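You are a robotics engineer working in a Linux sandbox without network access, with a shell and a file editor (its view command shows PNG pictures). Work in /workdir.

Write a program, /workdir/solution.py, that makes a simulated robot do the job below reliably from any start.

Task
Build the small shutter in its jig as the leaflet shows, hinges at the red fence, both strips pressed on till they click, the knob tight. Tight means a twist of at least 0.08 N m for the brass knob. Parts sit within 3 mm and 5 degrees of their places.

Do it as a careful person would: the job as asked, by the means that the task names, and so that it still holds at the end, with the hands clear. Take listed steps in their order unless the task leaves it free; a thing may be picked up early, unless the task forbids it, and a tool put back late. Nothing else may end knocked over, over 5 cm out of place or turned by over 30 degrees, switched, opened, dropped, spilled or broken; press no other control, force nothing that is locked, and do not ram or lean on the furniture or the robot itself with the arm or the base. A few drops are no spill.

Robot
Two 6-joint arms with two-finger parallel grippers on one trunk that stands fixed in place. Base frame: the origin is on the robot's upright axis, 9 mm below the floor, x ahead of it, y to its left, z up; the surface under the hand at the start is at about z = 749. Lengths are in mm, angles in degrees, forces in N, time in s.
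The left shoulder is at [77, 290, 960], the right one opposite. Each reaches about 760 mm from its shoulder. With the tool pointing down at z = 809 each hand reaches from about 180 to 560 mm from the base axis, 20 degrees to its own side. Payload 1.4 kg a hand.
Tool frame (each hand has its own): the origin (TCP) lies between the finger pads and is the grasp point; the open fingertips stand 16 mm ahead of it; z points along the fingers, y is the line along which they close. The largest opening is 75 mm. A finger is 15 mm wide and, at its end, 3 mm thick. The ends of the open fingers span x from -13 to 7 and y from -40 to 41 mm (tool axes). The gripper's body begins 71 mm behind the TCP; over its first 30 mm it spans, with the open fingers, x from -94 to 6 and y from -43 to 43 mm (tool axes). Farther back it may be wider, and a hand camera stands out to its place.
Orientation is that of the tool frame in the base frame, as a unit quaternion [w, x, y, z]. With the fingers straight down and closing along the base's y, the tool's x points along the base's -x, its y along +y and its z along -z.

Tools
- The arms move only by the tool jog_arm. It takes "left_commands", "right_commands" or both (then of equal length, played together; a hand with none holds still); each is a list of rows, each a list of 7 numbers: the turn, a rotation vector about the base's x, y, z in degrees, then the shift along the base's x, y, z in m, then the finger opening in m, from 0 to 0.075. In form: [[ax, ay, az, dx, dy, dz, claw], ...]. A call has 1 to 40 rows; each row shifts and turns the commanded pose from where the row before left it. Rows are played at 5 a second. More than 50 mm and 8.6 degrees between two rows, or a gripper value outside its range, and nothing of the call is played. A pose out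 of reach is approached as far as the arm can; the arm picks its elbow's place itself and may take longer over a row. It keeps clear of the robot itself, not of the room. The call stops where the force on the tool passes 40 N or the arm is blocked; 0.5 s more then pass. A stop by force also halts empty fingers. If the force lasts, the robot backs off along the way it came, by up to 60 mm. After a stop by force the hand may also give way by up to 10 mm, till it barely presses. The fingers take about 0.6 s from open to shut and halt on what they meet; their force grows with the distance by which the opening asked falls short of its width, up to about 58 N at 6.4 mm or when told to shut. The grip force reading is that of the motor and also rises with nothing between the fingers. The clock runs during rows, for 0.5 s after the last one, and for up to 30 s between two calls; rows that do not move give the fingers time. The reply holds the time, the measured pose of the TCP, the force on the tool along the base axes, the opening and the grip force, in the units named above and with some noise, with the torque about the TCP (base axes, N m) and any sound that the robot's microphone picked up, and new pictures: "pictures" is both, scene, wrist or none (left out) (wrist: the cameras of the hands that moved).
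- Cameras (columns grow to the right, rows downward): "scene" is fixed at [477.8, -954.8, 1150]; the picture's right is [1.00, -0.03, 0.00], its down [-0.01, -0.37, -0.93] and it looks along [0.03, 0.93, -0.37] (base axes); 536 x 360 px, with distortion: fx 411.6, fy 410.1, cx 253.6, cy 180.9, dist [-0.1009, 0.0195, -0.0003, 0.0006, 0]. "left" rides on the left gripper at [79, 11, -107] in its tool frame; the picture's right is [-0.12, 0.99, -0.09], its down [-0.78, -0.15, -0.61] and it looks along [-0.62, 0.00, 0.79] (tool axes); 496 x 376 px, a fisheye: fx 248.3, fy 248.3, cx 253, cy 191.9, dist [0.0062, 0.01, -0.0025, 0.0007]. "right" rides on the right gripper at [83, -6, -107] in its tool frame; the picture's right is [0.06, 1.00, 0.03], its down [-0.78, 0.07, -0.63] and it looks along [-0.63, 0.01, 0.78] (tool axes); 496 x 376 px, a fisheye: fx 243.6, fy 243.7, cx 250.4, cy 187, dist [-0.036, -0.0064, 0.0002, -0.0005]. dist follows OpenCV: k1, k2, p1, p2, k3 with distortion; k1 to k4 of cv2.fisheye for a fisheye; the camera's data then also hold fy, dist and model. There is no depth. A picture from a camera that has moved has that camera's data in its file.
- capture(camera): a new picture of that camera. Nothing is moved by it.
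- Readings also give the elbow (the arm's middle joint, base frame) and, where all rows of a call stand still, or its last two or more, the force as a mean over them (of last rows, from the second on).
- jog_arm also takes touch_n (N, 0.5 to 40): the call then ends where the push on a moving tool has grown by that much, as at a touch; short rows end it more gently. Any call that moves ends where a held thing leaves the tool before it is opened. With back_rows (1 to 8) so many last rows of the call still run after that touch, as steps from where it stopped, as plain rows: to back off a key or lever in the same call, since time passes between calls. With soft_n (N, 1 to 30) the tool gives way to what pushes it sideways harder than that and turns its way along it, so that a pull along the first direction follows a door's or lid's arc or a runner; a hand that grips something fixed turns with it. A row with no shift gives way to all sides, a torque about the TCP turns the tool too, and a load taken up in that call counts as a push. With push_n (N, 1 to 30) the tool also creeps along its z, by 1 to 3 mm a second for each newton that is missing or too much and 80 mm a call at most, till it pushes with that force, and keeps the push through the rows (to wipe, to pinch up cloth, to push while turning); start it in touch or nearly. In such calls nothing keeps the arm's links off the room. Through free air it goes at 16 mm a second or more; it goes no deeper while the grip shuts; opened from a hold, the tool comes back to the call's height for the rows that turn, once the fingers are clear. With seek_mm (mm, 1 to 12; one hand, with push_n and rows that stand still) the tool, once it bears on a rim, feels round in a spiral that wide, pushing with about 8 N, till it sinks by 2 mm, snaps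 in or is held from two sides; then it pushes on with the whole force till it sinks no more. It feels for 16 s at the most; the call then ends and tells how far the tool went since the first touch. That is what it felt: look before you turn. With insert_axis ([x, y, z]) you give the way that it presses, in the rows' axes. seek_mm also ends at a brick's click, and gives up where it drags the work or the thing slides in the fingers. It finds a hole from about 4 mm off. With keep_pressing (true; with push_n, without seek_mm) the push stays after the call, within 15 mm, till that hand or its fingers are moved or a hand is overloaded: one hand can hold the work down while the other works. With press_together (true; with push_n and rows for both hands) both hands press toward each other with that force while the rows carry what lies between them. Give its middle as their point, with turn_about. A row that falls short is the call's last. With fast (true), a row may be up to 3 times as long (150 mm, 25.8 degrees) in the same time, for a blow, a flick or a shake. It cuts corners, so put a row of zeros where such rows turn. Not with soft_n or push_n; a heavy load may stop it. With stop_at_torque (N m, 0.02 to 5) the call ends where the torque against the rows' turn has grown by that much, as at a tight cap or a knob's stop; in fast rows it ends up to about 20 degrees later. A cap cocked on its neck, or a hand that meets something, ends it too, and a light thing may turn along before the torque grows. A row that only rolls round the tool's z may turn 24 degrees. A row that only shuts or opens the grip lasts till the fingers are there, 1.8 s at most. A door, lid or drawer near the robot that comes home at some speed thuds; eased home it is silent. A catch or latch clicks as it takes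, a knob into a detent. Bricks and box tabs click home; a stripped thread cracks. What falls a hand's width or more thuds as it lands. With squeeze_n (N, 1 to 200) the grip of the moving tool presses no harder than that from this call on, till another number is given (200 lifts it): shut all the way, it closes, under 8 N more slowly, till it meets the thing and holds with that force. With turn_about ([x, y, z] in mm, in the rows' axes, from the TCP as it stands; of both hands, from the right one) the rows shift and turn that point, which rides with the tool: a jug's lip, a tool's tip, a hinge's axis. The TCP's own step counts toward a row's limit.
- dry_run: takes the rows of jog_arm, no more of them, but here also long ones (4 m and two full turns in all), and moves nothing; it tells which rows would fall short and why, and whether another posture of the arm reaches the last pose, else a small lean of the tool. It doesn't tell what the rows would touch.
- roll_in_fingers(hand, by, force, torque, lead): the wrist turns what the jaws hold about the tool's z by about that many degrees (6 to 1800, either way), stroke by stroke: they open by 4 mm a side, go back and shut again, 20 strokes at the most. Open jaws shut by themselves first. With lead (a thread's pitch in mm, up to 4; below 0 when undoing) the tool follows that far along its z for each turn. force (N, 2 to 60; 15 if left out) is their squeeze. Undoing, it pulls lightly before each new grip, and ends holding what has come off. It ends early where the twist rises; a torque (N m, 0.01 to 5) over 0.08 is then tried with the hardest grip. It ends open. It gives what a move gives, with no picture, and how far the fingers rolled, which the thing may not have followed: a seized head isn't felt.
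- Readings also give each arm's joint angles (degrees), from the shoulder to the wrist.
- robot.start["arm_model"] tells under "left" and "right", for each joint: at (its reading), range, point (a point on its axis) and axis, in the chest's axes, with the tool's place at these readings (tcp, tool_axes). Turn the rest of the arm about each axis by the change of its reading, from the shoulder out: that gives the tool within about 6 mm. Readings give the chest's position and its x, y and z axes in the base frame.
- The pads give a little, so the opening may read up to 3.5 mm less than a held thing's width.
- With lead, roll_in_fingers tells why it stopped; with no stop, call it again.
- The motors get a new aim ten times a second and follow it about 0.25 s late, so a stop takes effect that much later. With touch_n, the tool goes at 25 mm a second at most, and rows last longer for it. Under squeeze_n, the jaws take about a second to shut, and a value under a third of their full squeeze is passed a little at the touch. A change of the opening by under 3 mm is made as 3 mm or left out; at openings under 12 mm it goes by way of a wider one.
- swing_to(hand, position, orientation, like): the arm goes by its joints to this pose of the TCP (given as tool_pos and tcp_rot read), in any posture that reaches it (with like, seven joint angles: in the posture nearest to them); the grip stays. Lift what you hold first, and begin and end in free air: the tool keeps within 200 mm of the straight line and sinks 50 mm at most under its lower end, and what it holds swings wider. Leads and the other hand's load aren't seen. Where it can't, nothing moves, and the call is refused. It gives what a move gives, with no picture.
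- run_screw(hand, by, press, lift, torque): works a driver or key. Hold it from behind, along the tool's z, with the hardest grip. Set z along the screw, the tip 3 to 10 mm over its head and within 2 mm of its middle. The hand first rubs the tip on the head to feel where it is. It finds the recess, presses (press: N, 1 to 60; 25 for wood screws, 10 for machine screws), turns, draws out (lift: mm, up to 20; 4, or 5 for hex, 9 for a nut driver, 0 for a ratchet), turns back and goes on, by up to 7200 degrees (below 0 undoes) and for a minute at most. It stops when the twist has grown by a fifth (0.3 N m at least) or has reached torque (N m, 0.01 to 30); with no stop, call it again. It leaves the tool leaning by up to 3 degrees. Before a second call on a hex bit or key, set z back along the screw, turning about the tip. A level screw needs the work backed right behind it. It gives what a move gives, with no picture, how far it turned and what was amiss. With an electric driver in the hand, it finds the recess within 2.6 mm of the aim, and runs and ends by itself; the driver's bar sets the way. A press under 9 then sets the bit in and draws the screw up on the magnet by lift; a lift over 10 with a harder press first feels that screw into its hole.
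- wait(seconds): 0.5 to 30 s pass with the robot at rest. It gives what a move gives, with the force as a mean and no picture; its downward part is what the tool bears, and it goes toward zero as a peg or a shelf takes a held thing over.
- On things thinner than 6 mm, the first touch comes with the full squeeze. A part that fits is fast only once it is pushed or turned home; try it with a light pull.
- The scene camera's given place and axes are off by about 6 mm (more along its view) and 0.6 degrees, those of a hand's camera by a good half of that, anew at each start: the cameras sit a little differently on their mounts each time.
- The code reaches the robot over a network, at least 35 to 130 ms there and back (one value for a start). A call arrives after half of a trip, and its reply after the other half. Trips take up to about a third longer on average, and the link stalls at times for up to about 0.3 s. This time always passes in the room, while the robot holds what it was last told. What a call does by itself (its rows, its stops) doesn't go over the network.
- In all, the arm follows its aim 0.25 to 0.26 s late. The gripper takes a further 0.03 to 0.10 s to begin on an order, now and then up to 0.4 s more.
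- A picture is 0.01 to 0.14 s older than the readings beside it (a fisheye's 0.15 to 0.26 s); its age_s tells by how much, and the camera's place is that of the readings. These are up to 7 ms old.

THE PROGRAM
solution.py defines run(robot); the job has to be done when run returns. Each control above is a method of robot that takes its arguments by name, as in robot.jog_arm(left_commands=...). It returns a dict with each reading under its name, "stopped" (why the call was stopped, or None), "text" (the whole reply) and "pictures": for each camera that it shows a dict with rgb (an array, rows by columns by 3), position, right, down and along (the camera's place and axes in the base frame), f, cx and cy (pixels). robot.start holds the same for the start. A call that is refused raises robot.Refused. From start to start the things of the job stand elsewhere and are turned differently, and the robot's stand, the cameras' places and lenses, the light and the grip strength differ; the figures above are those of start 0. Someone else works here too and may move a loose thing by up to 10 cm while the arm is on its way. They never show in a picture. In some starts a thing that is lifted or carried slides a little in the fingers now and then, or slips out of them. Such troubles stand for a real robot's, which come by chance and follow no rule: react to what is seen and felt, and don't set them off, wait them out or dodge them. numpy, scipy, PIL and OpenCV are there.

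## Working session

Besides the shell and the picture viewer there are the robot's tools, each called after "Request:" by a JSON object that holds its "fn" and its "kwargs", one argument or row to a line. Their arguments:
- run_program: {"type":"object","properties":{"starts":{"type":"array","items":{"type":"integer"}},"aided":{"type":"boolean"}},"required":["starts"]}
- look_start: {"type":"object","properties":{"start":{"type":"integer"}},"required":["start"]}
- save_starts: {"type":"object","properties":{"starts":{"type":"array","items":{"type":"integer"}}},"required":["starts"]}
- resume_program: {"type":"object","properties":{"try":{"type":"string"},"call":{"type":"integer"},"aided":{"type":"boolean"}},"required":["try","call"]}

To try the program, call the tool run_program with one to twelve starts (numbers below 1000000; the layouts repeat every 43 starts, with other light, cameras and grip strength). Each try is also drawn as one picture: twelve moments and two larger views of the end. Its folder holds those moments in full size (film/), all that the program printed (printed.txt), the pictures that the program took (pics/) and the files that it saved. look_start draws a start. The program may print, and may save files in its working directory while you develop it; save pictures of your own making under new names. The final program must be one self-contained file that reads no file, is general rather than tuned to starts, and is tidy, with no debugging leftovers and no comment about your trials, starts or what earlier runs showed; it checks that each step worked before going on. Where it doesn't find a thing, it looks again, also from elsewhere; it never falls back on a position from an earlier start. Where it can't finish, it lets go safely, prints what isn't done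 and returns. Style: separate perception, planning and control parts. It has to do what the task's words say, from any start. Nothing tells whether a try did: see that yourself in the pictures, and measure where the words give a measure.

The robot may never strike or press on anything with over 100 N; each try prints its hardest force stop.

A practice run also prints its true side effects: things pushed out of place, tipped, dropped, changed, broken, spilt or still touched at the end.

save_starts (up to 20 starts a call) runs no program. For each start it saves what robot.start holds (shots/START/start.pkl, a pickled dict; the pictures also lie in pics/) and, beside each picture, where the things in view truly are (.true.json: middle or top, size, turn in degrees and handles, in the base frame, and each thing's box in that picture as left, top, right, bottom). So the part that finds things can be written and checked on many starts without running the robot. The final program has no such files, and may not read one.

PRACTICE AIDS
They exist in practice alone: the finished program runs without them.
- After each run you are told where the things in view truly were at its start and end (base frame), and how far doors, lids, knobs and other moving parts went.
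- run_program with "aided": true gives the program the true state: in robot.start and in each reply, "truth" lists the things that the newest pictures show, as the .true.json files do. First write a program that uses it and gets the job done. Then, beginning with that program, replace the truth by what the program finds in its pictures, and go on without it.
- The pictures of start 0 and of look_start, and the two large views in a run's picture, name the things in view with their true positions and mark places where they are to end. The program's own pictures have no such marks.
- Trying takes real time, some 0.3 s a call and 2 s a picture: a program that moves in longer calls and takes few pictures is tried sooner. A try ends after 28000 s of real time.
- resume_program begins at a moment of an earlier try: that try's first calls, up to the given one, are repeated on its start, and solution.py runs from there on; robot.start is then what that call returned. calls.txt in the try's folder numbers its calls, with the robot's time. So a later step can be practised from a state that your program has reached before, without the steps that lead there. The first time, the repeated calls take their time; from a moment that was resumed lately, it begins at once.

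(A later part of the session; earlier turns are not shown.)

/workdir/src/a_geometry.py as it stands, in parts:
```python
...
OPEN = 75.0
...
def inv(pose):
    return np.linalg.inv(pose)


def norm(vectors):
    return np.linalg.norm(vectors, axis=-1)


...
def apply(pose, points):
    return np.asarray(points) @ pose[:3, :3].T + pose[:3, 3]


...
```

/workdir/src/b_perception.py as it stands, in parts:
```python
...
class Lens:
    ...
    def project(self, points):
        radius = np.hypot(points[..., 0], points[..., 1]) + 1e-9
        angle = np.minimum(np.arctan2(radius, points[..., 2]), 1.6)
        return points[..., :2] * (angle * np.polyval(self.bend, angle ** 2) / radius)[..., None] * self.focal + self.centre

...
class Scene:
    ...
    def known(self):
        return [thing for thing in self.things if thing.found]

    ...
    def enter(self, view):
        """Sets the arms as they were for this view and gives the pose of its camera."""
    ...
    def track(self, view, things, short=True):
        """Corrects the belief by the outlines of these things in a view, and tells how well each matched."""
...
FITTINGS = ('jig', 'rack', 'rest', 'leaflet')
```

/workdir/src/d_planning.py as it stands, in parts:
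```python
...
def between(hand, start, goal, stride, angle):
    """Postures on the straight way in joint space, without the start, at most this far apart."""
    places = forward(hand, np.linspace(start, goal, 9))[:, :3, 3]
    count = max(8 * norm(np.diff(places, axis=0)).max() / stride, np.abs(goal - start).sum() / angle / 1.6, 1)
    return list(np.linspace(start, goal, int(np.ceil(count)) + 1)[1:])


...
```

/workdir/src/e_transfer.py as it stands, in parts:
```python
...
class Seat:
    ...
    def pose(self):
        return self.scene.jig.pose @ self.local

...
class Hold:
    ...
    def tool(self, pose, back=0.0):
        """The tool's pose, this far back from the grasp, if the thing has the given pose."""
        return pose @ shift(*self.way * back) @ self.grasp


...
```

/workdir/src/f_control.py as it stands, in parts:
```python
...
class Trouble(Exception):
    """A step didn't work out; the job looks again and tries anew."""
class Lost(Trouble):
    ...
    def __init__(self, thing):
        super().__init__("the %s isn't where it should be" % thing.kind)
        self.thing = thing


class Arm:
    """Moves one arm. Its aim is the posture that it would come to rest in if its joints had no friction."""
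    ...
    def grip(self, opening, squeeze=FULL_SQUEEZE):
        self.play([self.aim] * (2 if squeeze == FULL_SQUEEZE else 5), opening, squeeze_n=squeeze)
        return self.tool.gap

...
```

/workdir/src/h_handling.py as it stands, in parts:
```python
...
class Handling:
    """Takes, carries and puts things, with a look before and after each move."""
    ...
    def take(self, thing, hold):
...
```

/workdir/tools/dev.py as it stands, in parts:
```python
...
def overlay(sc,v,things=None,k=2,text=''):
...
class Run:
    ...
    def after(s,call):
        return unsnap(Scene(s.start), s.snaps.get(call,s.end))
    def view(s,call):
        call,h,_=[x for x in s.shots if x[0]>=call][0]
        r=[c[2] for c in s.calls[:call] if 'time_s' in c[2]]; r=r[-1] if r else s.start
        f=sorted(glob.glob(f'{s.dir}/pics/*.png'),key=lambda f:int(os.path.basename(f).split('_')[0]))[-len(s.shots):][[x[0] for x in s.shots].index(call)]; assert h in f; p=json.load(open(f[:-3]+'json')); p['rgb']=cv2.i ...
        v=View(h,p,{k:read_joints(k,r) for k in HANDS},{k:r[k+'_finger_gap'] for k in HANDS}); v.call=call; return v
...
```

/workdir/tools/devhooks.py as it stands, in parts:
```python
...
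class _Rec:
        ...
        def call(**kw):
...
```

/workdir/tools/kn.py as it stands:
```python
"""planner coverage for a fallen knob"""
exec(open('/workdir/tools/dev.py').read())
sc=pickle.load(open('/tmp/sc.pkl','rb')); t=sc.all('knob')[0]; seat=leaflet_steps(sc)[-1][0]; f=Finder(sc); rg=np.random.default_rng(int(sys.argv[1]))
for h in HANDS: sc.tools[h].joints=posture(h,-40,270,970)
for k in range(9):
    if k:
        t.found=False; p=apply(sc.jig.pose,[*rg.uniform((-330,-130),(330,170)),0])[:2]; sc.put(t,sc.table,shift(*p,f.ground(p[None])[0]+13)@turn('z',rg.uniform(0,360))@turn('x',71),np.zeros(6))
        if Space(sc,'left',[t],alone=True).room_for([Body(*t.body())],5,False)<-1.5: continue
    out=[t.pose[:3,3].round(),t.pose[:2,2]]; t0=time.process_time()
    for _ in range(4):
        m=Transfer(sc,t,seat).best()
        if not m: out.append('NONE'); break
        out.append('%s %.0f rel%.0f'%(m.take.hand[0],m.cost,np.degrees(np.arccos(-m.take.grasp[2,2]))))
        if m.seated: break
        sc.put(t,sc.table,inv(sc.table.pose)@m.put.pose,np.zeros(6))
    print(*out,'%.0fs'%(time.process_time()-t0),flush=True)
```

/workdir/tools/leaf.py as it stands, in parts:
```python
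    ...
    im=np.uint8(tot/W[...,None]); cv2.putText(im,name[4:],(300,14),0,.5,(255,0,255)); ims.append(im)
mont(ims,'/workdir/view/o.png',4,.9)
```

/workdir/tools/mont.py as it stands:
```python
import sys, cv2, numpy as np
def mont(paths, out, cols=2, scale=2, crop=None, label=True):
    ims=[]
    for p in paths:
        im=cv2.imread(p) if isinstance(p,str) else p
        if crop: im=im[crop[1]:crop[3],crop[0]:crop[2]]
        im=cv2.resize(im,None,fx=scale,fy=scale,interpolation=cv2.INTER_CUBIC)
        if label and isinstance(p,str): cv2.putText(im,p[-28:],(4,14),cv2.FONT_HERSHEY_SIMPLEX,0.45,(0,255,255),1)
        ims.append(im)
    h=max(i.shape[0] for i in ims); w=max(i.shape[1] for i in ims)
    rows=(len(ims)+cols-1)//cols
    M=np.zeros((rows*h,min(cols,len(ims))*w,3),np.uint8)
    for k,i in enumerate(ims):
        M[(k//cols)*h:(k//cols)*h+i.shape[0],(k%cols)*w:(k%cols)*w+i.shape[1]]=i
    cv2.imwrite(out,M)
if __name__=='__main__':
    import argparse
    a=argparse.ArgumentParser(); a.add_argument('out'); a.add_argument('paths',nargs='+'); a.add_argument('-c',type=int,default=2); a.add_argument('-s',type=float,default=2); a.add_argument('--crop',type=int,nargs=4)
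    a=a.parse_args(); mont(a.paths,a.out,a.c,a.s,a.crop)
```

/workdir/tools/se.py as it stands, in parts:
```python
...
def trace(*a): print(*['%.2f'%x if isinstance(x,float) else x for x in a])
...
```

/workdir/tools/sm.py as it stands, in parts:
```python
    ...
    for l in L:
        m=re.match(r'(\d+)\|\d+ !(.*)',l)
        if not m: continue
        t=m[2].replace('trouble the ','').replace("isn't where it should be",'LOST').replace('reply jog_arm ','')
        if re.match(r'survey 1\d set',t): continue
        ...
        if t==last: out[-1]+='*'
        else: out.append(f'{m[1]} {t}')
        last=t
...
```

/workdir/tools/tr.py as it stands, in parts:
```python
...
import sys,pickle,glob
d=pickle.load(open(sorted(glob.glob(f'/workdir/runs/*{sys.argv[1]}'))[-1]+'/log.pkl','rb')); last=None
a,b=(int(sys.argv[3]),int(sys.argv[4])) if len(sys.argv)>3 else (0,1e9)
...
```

```bash
cd /workdir && cat tools/build.py | head -30; grep -h -B1 "left the tool" runs/0{28,35,36}*/trace.txt | grep -v "^--" | grep -v reply | grep -v settle | cut -c1-60 | head -20; grep -l "left the tool" runs/0{26,28,35,36}*/trace.txt | while read f; do awk -v f=$f '/ move /{m=$3" "$4} /reply.*left the tool/{if(m!=p)printf "%s:%s; ", substr(f,6,11), m; p=m}' $f; done
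```

```text
"""build.py [exp.py|final]"""
import sys,glob,ast,re
src=''.join(open(f).read() for f in sorted(glob.glob('/workdir/src/[a-x]_*.py')))
arg=sys.argv[1] if len(sys.argv)>1 else None
if arg=='final':
    lines=src.split('\n'); drop=set()
    for n in ast.walk(ast.parse(src)):
        if isinstance(n,ast.Expr) and isinstance(n.value,ast.Call) and getattr(n.value.func,'id','')=='trace': drop|=set(range(n.lineno-1,n.end_lineno))
    src='\n'.join(l for k,l in enumerate(lines) if k not in drop)
    assert 'trace' not in src
else:
    if arg: src+='\n\n'+open(arg).read()
    src+=open('/workdir/tools/devhooks.py').read()
compile(src,'solution.py','exec')
open('/workdir/solution.py','w').write(src); print(len(src.split('\n')),'lines')
129|275 move cross rail 0.28 True left left False True
130|277 stopped left stopped in row 7 (left hand): the held 
131|292 sight studded stile [17. 17. 41. 39.] [ 0.    0.12 -
132|294 stopped right stopped in row 5 (right hand): the hel
208|466 gripped 30.10 31.22 [-0.39 -2.16 -1.22 -0.09  0.05  
209|468 stopped left stopped in row 7 (left hand): the held 
768|1841 stopped left stopped in row 6 (left hand): the held
785|1888 stopped left stopped in row 6 (left hand): the held
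804|1940 stopped left stopped in row 6 (left hand): the held
173|388 move cross rail 0.32 True right right False True
174|391 stopped right stopped in row 9 (right hand): the hel
51|132 gripped 31.30 31.90 [ 0.65 -0.25 -0.32 -0.05  0.08  0
52|134 stopped right stopped in row 8 (right hand): the held
504|1130 move knob 0.28 True left left False True
505|1132 stopped left stopped in row 6 (left hand): the held
715|1650 stopped left stopped in row 6 (left hand): the held
724|1683 stopped left stopped in row 6 (left hand): the held
732|1713 stopped left stopped in row 6 (left hand): the held
744|1751 stopped left stopped in row 4 (left hand): the held
752|1777 stopped left stopped in row 5 (left hand): the held
026_start6/:studded stile; 028_start11:cross rail; 035_start11:studded stile; 035_start11:cross rail; 035_start12:knob 0.33; 035_start19:cross rail; 036_start1/:studded stile; 036_start1/:knob 0.28; 036_start11:knob 0.28; 036_start12:knob 0.32; 036_start2/:knob 0.28; 036_start8/:knob 0.36; 
```

```bash
cd /workdir && cat > exp/sab.py <<'E'
# dev experiment: lets go of parts early in a carry, to practise the recovery
_S = SimpleNamespace(armed=None, rng=None, left=None)
_take0, _travel0 = Handling.take, Arm.travel
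def _take(self, thing, hold):
    _take0(self, thing, hold)
    if _S.rng is None:
        _S.rng = np.random.default_rng(int(abs(thing.pose[0, 3]) * 1000)); _S.left = dict(stile=[1, .3], rail=[1, .3], slat=[2, .3], strip=[1, .5], knob=[1, .9])
    k = _S.left[thing.kind.split()[-1]]
    if k[0] and _S.rng.random() < k[1]:
        k[0] -= 1; _S.armed = hold.hand, thing.kind
def _travel(self, route, opening=None):
    if not (_S.armed and _S.armed[0] == self.hand and route):
        return _travel0(self, route, opening)
    stops = [self.aim, *route]
    P = [j for pair in zip(stops, stops[1:]) for j in between(self.hand, *pair, 32, 7)][:_S.rng.integers(1, 9)]
    rows = [r for r, _ in self.rows(P + P[-1:] * 4)]
    rows = [r[:6] + [min(OPEN, self.tool.gap + 20) / 1000 if k >= len(rows) - 5 else 0] for k, r in enumerate(rows)]
    self.take(self.robot.jog_arm(**{self.hand + '_commands': rows})); self.aim = self.tool.joints
    self.grip(0); self.grip(0)
    trace('!DROP', _S.armed[1], self.tool.pose[:3, 3].round()); _S.armed = None
    raise Trouble('dropped')
Handling.take, Arm.travel = _take, _travel
E
python3 tools/build.py exp/sab.py
```

```text
2819 lines
```

Request:
{"fn": "run_program", "kwargs": {
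  "starts": [6,7,13,16,21,22,25,26],
  "aided": true
}}

```text
start 6: the program ran to its end; ended at 1562 s after 739 calls; force stops 0; side effects: none; picture: runs/037_start6/film.png
truly, at the start (base frame, mm): hinged stile middle [407.0, -202.0, 767.0], turned 0.0 degrees; studded stile middle [406.0, -289.0, 772.0], turned 0.0 degrees; cross rail middle [484.0, 294.0, 756.0], turned 175.0 degrees; cross rail middle [625.0, 240.0, 756.0], turned 165.0 degrees; louver slat middle [322.0, 423.0, 769.0], turned -81.0 degrees; louver slat middle [329.0, 394.0, 769.0], turned -81.0 degrees; louver slat middle [334.0, 364.0, 769.0], turned -81.0 degrees; louver slat middle [338.0, 335.0, 769.0], turned -81.0 degrees; louver slat middle [343.0, 305.0, 769.0], turned -81.0 degrees; louver slat middle [347.0, 275.0, 769.0], turned -81.0 degrees; louver slat middle [352.0, 245.0, 769.0], turned -81.0 degrees; louver slat middle [356.0, 216.0, 769.0], turned -81.0 degrees; two-hole strip middle [479.0, -382.0, 764.0], turned -11.0 degrees; three-hole strip middle [471.0, -442.0, 764.0], turned -12.0 degrees; brass knob middle [542.0, -44.0, 762.0], turned 22.0 degrees; slat rack middle [341.0, 320.0, 757.0], turned -81.0 degrees
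truly, at the end (base frame, mm): hinged stile middle [469.0, -14.0, 776.0], turned -92.0 degrees; studded stile middle [301.0, -8.0, 781.0], turned -92.0 degrees; cross rail middle [388.0, 129.0, 780.0], turned 88.0 degrees; cross rail middle [378.0, -150.0, 780.0], turned 88.0 degrees; louver slat middle [384.0, 27.0, 781.0], turned 88.0 degrees; louver slat middle [382.0, -53.0, 774.0], turned -92.0 degrees; louver slat middle [383.0, -24.0, 774.0], turned -92.0 degrees; louver slat middle [384.0, 4.0, 774.0], turned -92.0 degrees; louver slat middle [382.0, -81.0, 774.0], turned -92.0 degrees; louver slat middle [380.0, 228.0, 768.0], turned 165.0 degrees; louver slat middle [380.0, -109.0, 774.0], turned -92.0 degrees; louver slat middle [402.0, 87.0, 778.0], turned 11.0 degrees; two-hole strip middle [479.0, -382.0, 764.0], turned -11.0 degrees; three-hole strip middle [471.0, -442.0, 764.0], turned -12.0 degrees; brass knob middle [432.0, 40.0, 772.0], turned 151.0 degrees; slat rack middle [341.0, 320.0, 757.0], turned -81.0 degrees
Giving up: too many tries at one step.
Not done: slat 6 from the right, slat 7 from the right, slat 8 from the right, two-hole strip, three-hole strip, knob.
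calls 739 pics 265 cpu 189

start 7: the program ran to its end; ended at 2421 s after 1029 calls; force stops 0; side effects: shutter knob on the floor; picture: runs/037_start7/film.png
truly, at the start (base frame, mm): hinged stile middle [356.0, -453.0, 757.0], turned 159.0 degrees; studded stile middle [344.0, -352.0, 762.0], turned 170.0 degrees; cross rail middle [423.0, 218.0, 746.0], turned -7.0 degrees; cross rail middle [686.0, 22.0, 746.0], turned 80.0 degrees; louver slat middle [327.0, 319.0, 759.0], turned -98.0 degrees; louver slat middle [323.0, 289.0, 759.0], turned -98.0 degrees; louver slat middle [319.0, 259.0, 759.0], turned -98.0 degrees; louver slat middle [314.0, 229.0, 759.0], turned -98.0 degrees; louver slat middle [310.0, 199.0, 759.0], turned -98.0 degrees; louver slat middle [306.0, 169.0, 759.0], turned -98.0 degrees; louver slat middle [302.0, 138.0, 759.0], turned -98.0 degrees; louver slat middle [297.0, 108.0, 759.0], turned -98.0 degrees; two-hole strip middle [331.0, -604.0, 755.0], turned -7.0 degrees; three-hole strip middle [333.0, -547.0, 755.0], turned 172.0 degrees; brass knob middle [474.0, -174.0, 752.0], turned -60.0 degrees; slat rack middle [312.0, 214.0, 747.0], turned -98.0 degrees
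truly, at the end (base frame, mm): hinged stile middle [439.0, -143.0, 766.0], turned -98.0 degrees; studded stile middle [273.0, -120.0, 771.0], turned -98.0 degrees; cross rail middle [374.0, 8.0, 770.0], turned 82.0 degrees; cross rail middle [335.0, -271.0, 770.0], turned 82.0 degrees; louver slat middle [352.0, -145.0, 764.0], turned -98.0 degrees; louver slat middle [369.0, -32.0, 764.0], turned -98.0 degrees; louver slat middle [360.0, -89.0, 764.0], turned -98.0 degrees; louver slat middle [364.0, -61.0, 764.0], turned -98.0 degrees; louver slat middle [358.0, -117.0, 764.0], turned -98.0 degrees; louver slat middle [348.0, -174.0, 764.0], turned 82.0 degrees; louver slat middle [345.0, -202.0, 764.0], turned 82.0 degrees; louver slat middle [340.0, -230.0, 764.0], turned -98.0 degrees; two-hole strip middle [436.0, -143.0, 781.0], turned 82.0 degrees; three-hole strip middle [273.0, -120.0, 781.0], turned -98.0 degrees; strip rest middle [334.0, -576.0, 745.0], turned -96.0 degrees; slat rack middle [313.0, 217.0, 747.0], turned -99.0 degrees
Giving up: too many tries at one step.
Not done: knob.
calls 1029 pics 399 cpu 410

start 13: the program ran to its end; ended at 2605 s after 1139 calls; force stops 0; side effects: none; picture: runs/037_start13/film.png
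truly, at the start (base frame, mm): hinged stile middle [551.0, -40.0, 766.0], turned 15.0 degrees; studded stile middle [616.0, -142.0, 771.0], turned 12.0 degrees; cross rail middle [502.0, 461.0, 756.0], turned -152.0 degrees; cross rail middle [613.0, 526.0, 756.0], turned -9.0 degrees; louver slat middle [308.0, 596.0, 768.0], turned -71.0 degrees; louver slat middle [312.0, 565.0, 768.0], turned -71.0 degrees; louver slat middle [322.0, 537.0, 768.0], turned -71.0 degrees; louver slat middle [332.0, 508.0, 768.0], turned -71.0 degrees; louver slat middle [342.0, 480.0, 768.0], turned -71.0 degrees; louver slat middle [357.0, 454.0, 768.0], turned -71.0 degrees; louver slat middle [362.0, 423.0, 768.0], turned -71.0 degrees; louver slat middle [372.0, 394.0, 768.0], turned -71.0 degrees; two-hole strip middle [729.0, -273.0, 765.0], turned -180.0 degrees; three-hole strip middle [719.0, -208.0, 765.0], turned -176.0 degrees; brass knob middle [663.0, 41.0, 761.0], turned -22.0 degrees; slat rack middle [337.0, 494.0, 756.0], turned -71.0 degrees
truly, at the end (base frame, mm): hinged stile middle [588.0, 175.0, 776.0], turned -77.0 degrees; studded stile middle [426.0, 137.0, 781.0], turned -77.0 degrees; cross rail middle [474.0, 292.0, 779.0], turned 103.0 degrees; cross rail middle [537.0, 19.0, 779.0], turned -77.0 degrees; louver slat middle [528.0, 59.0, 773.0], turned -77.0 degrees; louver slat middle [522.0, 87.0, 773.0], turned -77.0 degrees; louver slat middle [484.0, 252.0, 773.0], turned 103.0 degrees; louver slat middle [503.0, 169.0, 773.0], turned -77.0 degrees; louver slat middle [515.0, 114.0, 773.0], turned -77.0 degrees; louver slat middle [490.0, 225.0, 773.0], turned -77.0 degrees; louver slat middle [496.0, 197.0, 773.0], turned -77.0 degrees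; louver slat middle [509.0, 142.0, 773.0], turned -77.0 degrees; two-hole strip middle [585.0, 174.0, 791.0], turned 103.0 degrees; three-hole strip middle [426.0, 137.0, 791.0], turned -77.0 degrees; brass knob middle [426.0, 137.0, 808.0], turned 180.0 degrees; slat rack middle [337.0, 490.0, 756.0], turned -69.0 degrees
The shutter is built.
calls 1139 pics 349 cpu 276

start 16: the program ran to its end; ended at 1669 s after 763 calls; force stops 0; side effects: none; picture: runs/037_start16/film.png
truly, at the start (base frame, mm): hinged stile middle [435.0, -230.0, 755.0], turned -164.0 degrees; studded stile middle [393.0, -153.0, 760.0], turned -160.0 degrees; cross rail middle [395.0, 381.0, 745.0], turned 19.0 degrees; cross rail middle [556.0, 395.0, 745.0], turned -54.0 degrees; louver slat middle [238.0, 495.0, 757.0], turned -81.0 degrees; louver slat middle [243.0, 466.0, 757.0], turned -81.0 degrees; louver slat middle [247.0, 438.0, 757.0], turned -81.0 degrees; louver slat middle [252.0, 409.0, 757.0], turned -81.0 degrees; louver slat middle [256.0, 381.0, 757.0], turned -81.0 degrees; louver slat middle [261.0, 352.0, 757.0], turned -81.0 degrees; louver slat middle [266.0, 323.0, 757.0], turned -81.0 degrees; louver slat middle [270.0, 295.0, 757.0], turned -81.0 degrees; two-hole strip middle [542.0, -365.0, 755.0], turned -160.0 degrees; three-hole strip middle [514.0, -296.0, 755.0], turned -154.0 degrees; brass knob middle [472.0, 175.0, 750.0], turned 121.0 degrees; slat rack middle [254.0, 395.0, 746.0], turned -81.0 degrees
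truly, at the end (base frame, mm): hinged stile middle [443.0, 78.0, 764.0], turned -77.0 degrees; studded stile middle [288.0, 42.0, 769.0], turned -77.0 degrees; cross rail middle [333.0, 190.0, 768.0], turned 103.0 degrees; cross rail middle [395.0, -71.0, 768.0], turned -77.0 degrees; louver slat middle [386.0, -32.0, 762.0], turned 103.0 degrees; louver slat middle [367.0, 47.0, 762.0], turned -77.0 degrees; louver slat middle [354.0, 99.0, 762.0], turned -77.0 degrees; louver slat middle [348.0, 126.0, 762.0], turned -77.0 degrees; louver slat middle [361.0, 73.0, 762.0], turned -77.0 degrees; louver slat middle [373.0, 20.0, 762.0], turned 103.0 degrees; louver slat middle [342.0, 152.0, 762.0], turned 103.0 degrees; louver slat middle [380.0, -6.0, 762.0], turned 103.0 degrees; two-hole strip middle [440.0, 77.0, 779.0], turned -77.0 degrees; three-hole strip middle [288.0, 42.0, 779.0], turned -77.0 degrees; brass knob middle [288.0, 42.0, 795.0], turned -34.0 degrees; slat rack middle [254.0, 396.0, 746.0], turned -81.0 degrees
The shutter is built.
calls 763 pics 222 cpu 123

start 21: the program ran to its end; ended at 2017 s after 847 calls; force stops 0; side effects: none; picture: runs/037_start21/film.png
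truly, at the start (base frame, mm): hinged stile middle [668.0, -156.0, 761.0], turned -158.0 degrees; studded stile middle [549.0, -109.0, 766.0], turned 21.0 degrees; cross rail middle [508.0, 376.0, 751.0], turned 9.0 degrees; cross rail middle [655.0, 468.0, 751.0], turned 50.0 degrees; louver slat middle [328.0, 545.0, 763.0], turned -73.0 degrees; louver slat middle [337.0, 517.0, 763.0], turned -73.0 degrees; louver slat middle [345.0, 489.0, 763.0], turned -73.0 degrees; louver slat middle [346.0, 457.0, 763.0], turned -73.0 degrees; louver slat middle [362.0, 432.0, 763.0], turned -73.0 degrees; louver slat middle [371.0, 404.0, 763.0], turned -73.0 degrees; louver slat middle [379.0, 375.0, 763.0], turned -73.0 degrees; louver slat middle [388.0, 347.0, 763.0], turned -73.0 degrees; two-hole strip middle [585.0, -302.0, 759.0], turned 21.0 degrees; three-hole strip middle [604.0, -363.0, 759.0], turned -166.0 degrees; brass knob middle [685.0, 138.0, 756.0], turned -144.0 degrees; slat rack middle [358.0, 446.0, 751.0], turned -73.0 degrees
truly, at the end (base frame, mm): hinged stile middle [603.0, 122.0, 770.0], turned -78.0 degrees; studded stile middle [443.0, 85.0, 775.0], turned -78.0 degrees; cross rail middle [492.0, 237.0, 774.0], turned -77.0 degrees; cross rail middle [550.0, -30.0, 774.0], turned 103.0 degrees; louver slat middle [513.0, 144.0, 768.0], turned 103.0 degrees; louver slat middle [525.0, 90.0, 768.0], turned -77.0 degrees; louver slat middle [519.0, 117.0, 768.0], turned -77.0 degrees; louver slat middle [531.0, 63.0, 768.0], turned -77.0 degrees; louver slat middle [537.0, 36.0, 768.0], turned -77.0 degrees; louver slat middle [501.0, 198.0, 768.0], turned 103.0 degrees; louver slat middle [507.0, 171.0, 768.0], turned -77.0 degrees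; louver slat middle [543.0, 9.0, 768.0], turned 103.0 degrees; two-hole strip middle [586.0, 177.0, 789.0], turned 103.0 degrees; three-hole strip middle [443.0, 85.0, 785.0], turned -78.0 degrees; brass knob middle [375.0, 112.0, 756.0], turned -147.0 degrees; slat rack middle [348.0, 452.0, 751.0], turned -74.0 degrees
Giving up: too many tries at one step.
Not done: two-hole strip, knob.
calls 847 pics 280 cpu 216

start 22: the program ran to its end; ended at 1460 s after 698 calls; force stops 0; side effects: none; picture: runs/037_start22/film.png
truly, at the start (base frame, mm): hinged stile middle [554.0, -238.0, 751.0], turned 7.0 degrees; studded stile middle [499.0, -162.0, 756.0], turned 19.0 degrees; cross rail middle [367.0, 602.0, 741.0], turned -109.0 degrees; cross rail middle [760.0, 442.0, 741.0], turned -82.0 degrees; louver slat middle [406.0, 481.0, 753.0], turned -71.0 degrees; louver slat middle [415.0, 453.0, 753.0], turned -71.0 degrees; louver slat middle [425.0, 426.0, 753.0], turned -71.0 degrees; louver slat middle [434.0, 398.0, 753.0], turned -71.0 degrees; louver slat middle [437.0, 368.0, 753.0], turned -72.0 degrees; louver slat middle [453.0, 343.0, 753.0], turned -71.0 degrees; louver slat middle [466.0, 317.0, 753.0], turned -72.0 degrees; louver slat middle [471.0, 288.0, 753.0], turned -71.0 degrees; two-hole strip middle [549.0, -332.0, 751.0], turned -165.0 degrees; three-hole strip middle [557.0, -395.0, 751.0], turned -168.0 degrees; brass knob middle [621.0, 3.0, 747.0], turned -44.0 degrees; slat rack middle [439.0, 384.0, 742.0], turned -71.0 degrees
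truly, at the end (base frame, mm): hinged stile middle [552.0, 57.0, 761.0], turned -87.0 degrees; studded stile middle [391.0, 49.0, 765.0], turned -87.0 degrees; cross rail middle [464.0, 187.0, 764.0], turned -87.0 degrees; cross rail middle [476.0, -81.0, 764.0], turned -87.0 degrees; louver slat middle [471.0, 39.0, 758.0], turned -87.0 degrees; louver slat middle [415.0, 453.0, 753.0], turned -71.0 degrees; louver slat middle [425.0, 426.0, 753.0], turned -71.0 degrees; louver slat middle [434.0, 398.0, 753.0], turned -71.0 degrees; louver slat middle [473.0, 39.0, 774.0], turned 108.0 degrees; louver slat middle [472.0, 13.0, 758.0], turned -87.0 degrees; louver slat middle [474.0, -15.0, 758.0], turned -87.0 degrees; louver slat middle [475.0, -42.0, 758.0], turned -87.0 degrees; two-hole strip middle [549.0, -332.0, 751.0], turned -165.0 degrees; three-hole strip middle [557.0, -395.0, 751.0], turned -168.0 degrees; brass knob middle [479.0, 61.0, 756.0], turned -142.0 degrees; slat rack middle [439.0, 385.0, 742.0], turned -71.0 degrees
truly, parts that move: left front window handle turns from 0 (shut) to 90 (open) degrees: 0 at the start, 0 to 0 on the way, 0 at the end
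Giving up: too many tries at one step.
Not done: slat 5 from the right, slat 6 from the right, slat 7 from the right, slat 8 from the right, two-hole strip, three-hole strip, knob.
calls 698 pics 254 cpu 112

start 25: the program ran to its end; ended at 2001 s after 890 calls; force stops 0; side effects: none; picture: runs/037_start25/film.png
truly, at the start (base frame, mm): hinged stile middle [465.0, -324.0, 753.0], turned -4.0 degrees; studded stile middle [449.0, -246.0, 758.0], turned 5.0 degrees; cross rail middle [544.0, 233.0, 743.0], turned 4.0 degrees; cross rail middle [711.0, 263.0, 743.0], turned 155.0 degrees; louver slat middle [428.0, 391.0, 755.0], turned -90.0 degrees; louver slat middle [422.0, 362.0, 755.0], turned -90.0 degrees; louver slat middle [428.0, 331.0, 755.0], turned -90.0 degrees; louver slat middle [428.0, 300.0, 755.0], turned -90.0 degrees; louver slat middle [416.0, 270.0, 755.0], turned -90.0 degrees; louver slat middle [429.0, 240.0, 755.0], turned -90.0 degrees; louver slat middle [429.0, 209.0, 755.0], turned -90.0 degrees; louver slat middle [429.0, 179.0, 755.0], turned -90.0 degrees; two-hole strip middle [430.0, -445.0, 752.0], turned -160.0 degrees; three-hole strip middle [444.0, -509.0, 752.0], turned 12.0 degrees; brass knob middle [584.0, -98.0, 748.0], turned -134.0 degrees; slat rack middle [428.0, 285.0, 743.0], turned -90.0 degrees
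truly, at the end (base frame, mm): hinged stile middle [530.0, -49.0, 763.0], turned -90.0 degrees; studded stile middle [363.0, -48.0, 768.0], turned -90.0 degrees; cross rail middle [445.0, 91.0, 766.0], turned 90.0 degrees; cross rail middle [444.0, -188.0, 766.0], turned 90.0 degrees; louver slat middle [445.0, -62.0, 760.0], turned -91.0 degrees; louver slat middle [445.0, -34.0, 760.0], turned -91.0 degrees; louver slat middle [445.0, 23.0, 760.0], turned -91.0 degrees; louver slat middle [445.0, -119.0, 760.0], turned -91.0 degrees; louver slat middle [445.0, -147.0, 760.0], turned -91.0 degrees; louver slat middle [445.0, -6.0, 760.0], turned -91.0 degrees; louver slat middle [445.0, -91.0, 760.0], turned -91.0 degrees; louver slat middle [445.0, 51.0, 760.0], turned 89.0 degrees; two-hole strip middle [527.0, -49.0, 778.0], turned -90.0 degrees; three-hole strip middle [363.0, -48.0, 778.0], turned 90.0 degrees; brass knob middle [363.0, -48.0, 795.0], turned 64.0 degrees; strip rest middle [441.0, -476.0, 742.0], turned -79.0 degrees
The shutter is built.
calls 890 pics 248 cpu 162

start 26: the program ran to its end; ended at 963 s after 441 calls; force stops 0; side effects: none; picture: runs/037_start26/film.png
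truly, at the start (base frame, mm): hinged stile middle [336.0, -237.0, 748.0], turned 179.0 degrees; studded stile middle [309.0, -322.0, 753.0], turned -3.0 degrees; cross rail middle [511.0, 258.0, 738.0], turned 6.0 degrees; cross rail middle [626.0, 359.0, 738.0], turned 128.0 degrees; louver slat middle [362.0, 463.0, 750.0], turned -95.0 degrees; louver slat middle [372.0, 432.0, 750.0], turned -95.0 degrees; louver slat middle [357.0, 403.0, 750.0], turned -95.0 degrees; louver slat middle [354.0, 373.0, 750.0], turned -95.0 degrees; louver slat middle [351.0, 343.0, 750.0], turned -95.0 degrees; louver slat middle [349.0, 313.0, 750.0], turned -95.0 degrees; louver slat middle [346.0, 283.0, 750.0], turned -95.0 degrees; louver slat middle [344.0, 252.0, 750.0], turned -95.0 degrees; two-hole strip middle [287.0, -502.0, 747.0], turned 149.0 degrees; three-hole strip middle [316.0, -449.0, 747.0], turned -29.0 degrees; brass knob middle [517.0, -16.0, 743.0], turned 161.0 degrees; slat rack middle [353.0, 358.0, 739.0], turned -95.0 degrees
truly, at the end (base frame, mm): hinged stile middle [443.0, -36.0, 758.0], turned -98.0 degrees; studded stile middle [277.0, -13.0, 763.0], turned -98.0 degrees; cross rail middle [376.0, 114.0, 761.0], turned 82.0 degrees; cross rail middle [339.0, -163.0, 761.0], turned 82.0 degrees; louver slat middle [343.0, -122.0, 755.0], turned -98.0 degrees; louver slat middle [393.0, 416.0, 749.0], turned 179.0 degrees; louver slat middle [356.0, 402.0, 750.0], turned -95.0 degrees; louver slat middle [354.0, 373.0, 750.0], turned -95.0 degrees; louver slat middle [352.0, 343.0, 750.0], turned -95.0 degrees; louver slat middle [349.0, 313.0, 750.0], turned -95.0 degrees; louver slat middle [347.0, 282.0, 750.0], turned -95.0 degrees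; louver slat middle [345.0, -150.0, 772.0], turned 82.0 degrees; two-hole strip middle [287.0, -503.0, 747.0], turned 149.0 degrees; three-hole strip middle [327.0, -421.0, 744.0], turned -18.0 degrees; brass knob middle [517.0, -16.0, 743.0], turned 161.0 degrees; strip rest middle [302.0, -478.0, 737.0], turned -111.0 degrees
Giving up: too many tries at one step.
Not done: slat 1 from the right, slat 2 from the right, slat 3 from the right, slat 4 from the right, slat 5 from the right, slat 6 from the right, slat 7 from the right, slat 8 from the right, two-hole strip, three-hole strip, knob.
calls 441 pics 147 cpu 114
```

```bash
cd /workdir; cat > tools/ev.py <<'E'
"""ev.py run [a b]: all events, short"""
import sys,glob,re
d=glob.glob(f'/workdir/runs/*{sys.argv[1]}')[-1]; a,b=map(int,sys.argv[2:4]) if len(sys.argv)>2 else (0,1e9); out=[];last=None
for l in open(d+'/trace.txt'):
    m=re.match(r'(\d+)\|\d+ !(.*)',l)
    if not m or not a<=int(m[1])<=b: continue
    t=m[2]
    for x,y in (('trouble the ',''),("isn't where it should be",'LOST'),('reply jog_arm ',''),(' from the right',''),('search ','?'),('-hole strip',''),('cross ',''),('trouble ','')): t=t.replace(x,y)
    if re.match(r"survey 1\d set|dropped|\{'heard': 'snap|pressed.*True",t): continue
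    if 'left the tool' in t: t='SLIP'
    t=re.sub(r"\{'(\w+) hand out of reach.*?: \"?'?row \d+ \(row \d+: (.*?);.*",r'\1: \2',t)
    t=re.sub(r' False \[.*','-',t); t=re.sub(r'\. *(?=[ \]])','',t); t=re.sub(r' +',' ',t).replace('[ ','[').replace(' True','')[:90]
    if t==last: out[-1]+='*'
    else: out.append(f'{m[1]} {t}')
    last=t
print('==',d[14:],'; '.join(out))
E
for s in 6 21 22 26; do python3 tools/ev.py 037_start$s | cut -c1-1300; done
```

```text
== 037_start6 41 DROP knob [491 30 848]; 50 ?knob 4 [457 35 771] [-0.08 -0.07 -0.99]; 56 ?knob 7 [458 36 774] [0.03 -0.01 -1]; 142 hinged stile could not be lined up*; 254 DROP rail [554 102 872]; 263 ?rail 4 [602 143 757] [-0 -0 1]; 306 DROP slat [403 129 863]; 315 ?slat 4 [632 -63 769] [-0.01 0.4 0.92]; 351 DROP slat [377 234 830]; 360 ?slat 4 [381 236 769] [0 1 0]; 468 slat 5 didn't go in; 510 slat 6 didn't go in******; 662 sits slat 6 [90 73 20 10] [-0 3.5 14.9 -0.2 4 21.8]; 664 sits slat 6 [103 82 25 11] [0.6 0.5 12.1 0.5 0.2 17.5]; 664 slat 6 sits askew; 693 sits slat 6 [86 73 8 3] [1 -0.5 -0.3 0.1 -0.2 16.4]; 695 sits slat 6 [123 109 13 8] [-0.9 -0.5 0.1 -1.8 -0.3 17]; 695 slat 6 sits askew; 723 sits slat 6 [72 61 11 2] [2.8 1.5 1.9 2 1.2 17.4]; 725 sits slat 6 [104 68 22 4] [5.9 5.3 7.6 4.9 6.1 25.5]; 725 slat LOST; 733 ?slat 4 [407 98 789] [0.22 0.96 -0.17]
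== 037_start21 40 DROP knob [611 194 827]; 49 ?knob 4 [637 186 758] [-0.03 0.94 0.33]; 56 ?knob 7 [638 186 758] [0 0.95 0.32]; 99 DROP studded stile [498 -105 869]; 108 ?studded stile 4 [506 -121 760] [0 1 0]; 269 DROP slat [383 500 860]; 278 ?slat 4 [390 525 769] [-0.16 0.96 0.21]; 354 DROP slat [386 396 823]; 363 ?slat 4 [385 402 761] [-0.01 1 -0.06]; 445 gap 30.70 27.56; 445 slat LOST; 455 ?slat 4 [384 406 761] [-0.01 1 -0.03]; 463 gap 31.20 27.56; 463 slat LOST; 473 ?slat 4 [384 407 762] [0 1 -0.02]; 480 gap 0.00 27.56; 480 slat LOST; 489 ?slat 4 [389 533 757] [-0.19 0.98 -0.05]; 535 gap 31.20 27.57; 535 slat LOST; 545 ?slat 4 [384 411 761] [0.02 1 0.04]; 552 dragged [-40.84 -7.5 -0] [-53.06 -10.2 -8.21] [-1.0, 0.1, 1.2]; 561 ?slat 4 [332 403 765] [-0.01 0.92 0.4 ]; 596 slat LOST; 604 ?slat 4 [333 400 763] [-0.02 0.95 0.3 ]; 611 gap 0.00 27.58; 611 slat LOST; 621 ?slat 4 [336 386 762] [-0.01 1 -0.03]; 670 DROP three [590 -329 802]; 679 ?three 4 [619 -348 759] [0 -0.05 1]; 762 two didn't go in**; 803 nowhere to put the two; 822 two didn't go in*; 838 nowhere to put the two****************
== 037_start22 33 knob LOST; 41 ?knob 4 [611 -64 751] [-0 0 1]; 47 ?knob 7 [612 -64 750] [0 -0 1]; 61 DROP knob [512 88 850]; 70 ?knob 4 [474 52 754] [-0 0.48 0.88]; 76 ?knob 7 [471 53 758] [0.01 -0.52 0.86]; 136 DROP hinged stile [495 -205 815]; 145 ?hinged stile 4 [523 -218 750] [-0 0.02 1]; 195 hinged stile didn't go in; 225 SLIP; 225 gap 0.00 30.48; 225 rail LOST; 234 ?rail 4 [373 604 743] [-0 0 1]; 276 DROP rail [618 413 857]; 285 ?rail 4 [700 421 743] [0 0 1]; 346 slat 1 didn't go in; 367 sits slat 1 [74 39 10 7] [0 -0 -0 0 0 -0]; 443 sits slat 4 [88 60 10 3] [0.1 -0.5 0.1 0.1 -0.4 0]; 465 slat 5 didn't go in***********
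== 037_start26 67 DROP studded stile [325 -335 836]; 76 ?studded stile 4 [318 -328 747] [-0 -0 1]; 105 SLIP; 105 right arm was stopped on its way; 114 ?studded stile 4 [543 -211 748] [0 1 0.01]; 175 DROP rail [472 219 818]; 184 ?rail 4 [484 229 740] [-0 0 1]; 265 DROP slat [393 389 828]; 274 ?slat 4 [391 413 752] [0.01 1 0.05]; 285 DROP slat [364 452 805]; 294 ?slat 4 [363 462 754] [0.01 0.08 1]; 320 sits slat 1 [108 43 11 7] [-0 -0 -0 -0 0 -0]; 322 sits slat 1 [108 43 13 7] [-0 0 -0 -0 0 -0]; 322 slat LOST; 330 ?slat 4 [563 -278 752] [0.03 0.47 0.88]; 355 slat 1 didn't go in****
```

```bash
cd /workdir && awk -F'|' '$1>=314 && $1<=322' runs/037_start26/trace.txt | cut -c1-120 | grep -v settle | head -12; cat > tools/zo.py <<'E'
"""zo.py run kind-or-x:y:z radius call... : zoomed overlays (belief after the call), raw above"""
exec(open('/workdir/tools/dev.py').read())
R=Run(sys.argv[1]); p=np.array(sys.argv[2].split(':'),float); r=float(sys.argv[3]); raw=[];ims=[]; S=int(os.environ.get('S',330))
for c in map(int,sys.argv[4:]):
    v=R.view(c); sc=R.after(int(os.environ.get('AT',v.call))); T=[t for t in sc.known() if t.kind not in FITTINGS[1:]]
    if not os.environ.get('NOFIT'): sc.track(v,[t for t in T if not t.held])
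    l=apply(inv(sc.enter(v)),p); px=sc.lenses[v.hand].project(l); k=S/2/(r/norm(l)*245); x,y=(px*k).astype(int)
    for L,im in ((raw,cv2.resize(v.picture['rgb'][...,::-1],None,fx=k,fy=k,interpolation=cv2.INTER_CUBIC)),(ims,overlay(sc,v,T,k=k))):
        im=np.pad(im,((S,S),(S,S),(0,0)))[y+S//2:y+S//2+S,x+S//2:x+S//2+S].copy(); cv2.putText(im,'%d %s'%(v.call,v.hand[0]),(3,14),0,.5,(0,255,255)); L.append(im)
mont(ims if os.environ.get('NORAW') else raw+ims,'/workdir/view/o.png',len(ims),1)
E
rm -f view/o.png; AT=320 S=300 python3 tools/zo.py 037_start26 345:-122:760 95 317 318 320 322
```

```text
318|698 fixed right 131/188 91/112 144/159 95/103 10/12
318|698 fixed left 43/91 172/266 113/135 49/76 52/61
318|698 sight slat [69. 24.  6.  3.] [-0.18 -0.2   0.   -0.03  0.01 -0.01]
318|698 sight slat [60.  7. 24. 10.] [ 0. -0.  0. -0.  0. -0.]
318|698 sits slat 1 from the right [69. 24.  6.  3.] [-0.2 -0.2  0.  -0.2 -0.2 -0. ]
320|702 fixed left 40/90 79/119 115/148 52/74 36/41
320|702 sight slat [108.  43.  11.   7.] [-0.02  0.03 -0.03 -0.07  0.01  0.01]
320|702 sight slat [101.  14.  29.  12.] [ 0. -0.  0. -0.  0. -0.]
320|702 !sits slat 1 from the right [108.  43.  11.   7.] [-0. -0. -0. -0.  0. -0.]
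322|706 fixed right 96/147 35/39 105/121 100/115 1/2
322|706 sight slat [108.  43.  13.   7.] [-0.01  0.04 -0.03 -0.08  0.01  0.01]
322|706 sight slat [139.  34.  37.  15.] [-1.61 -4.14 -6.16  0.26  0.27  0.07]
```

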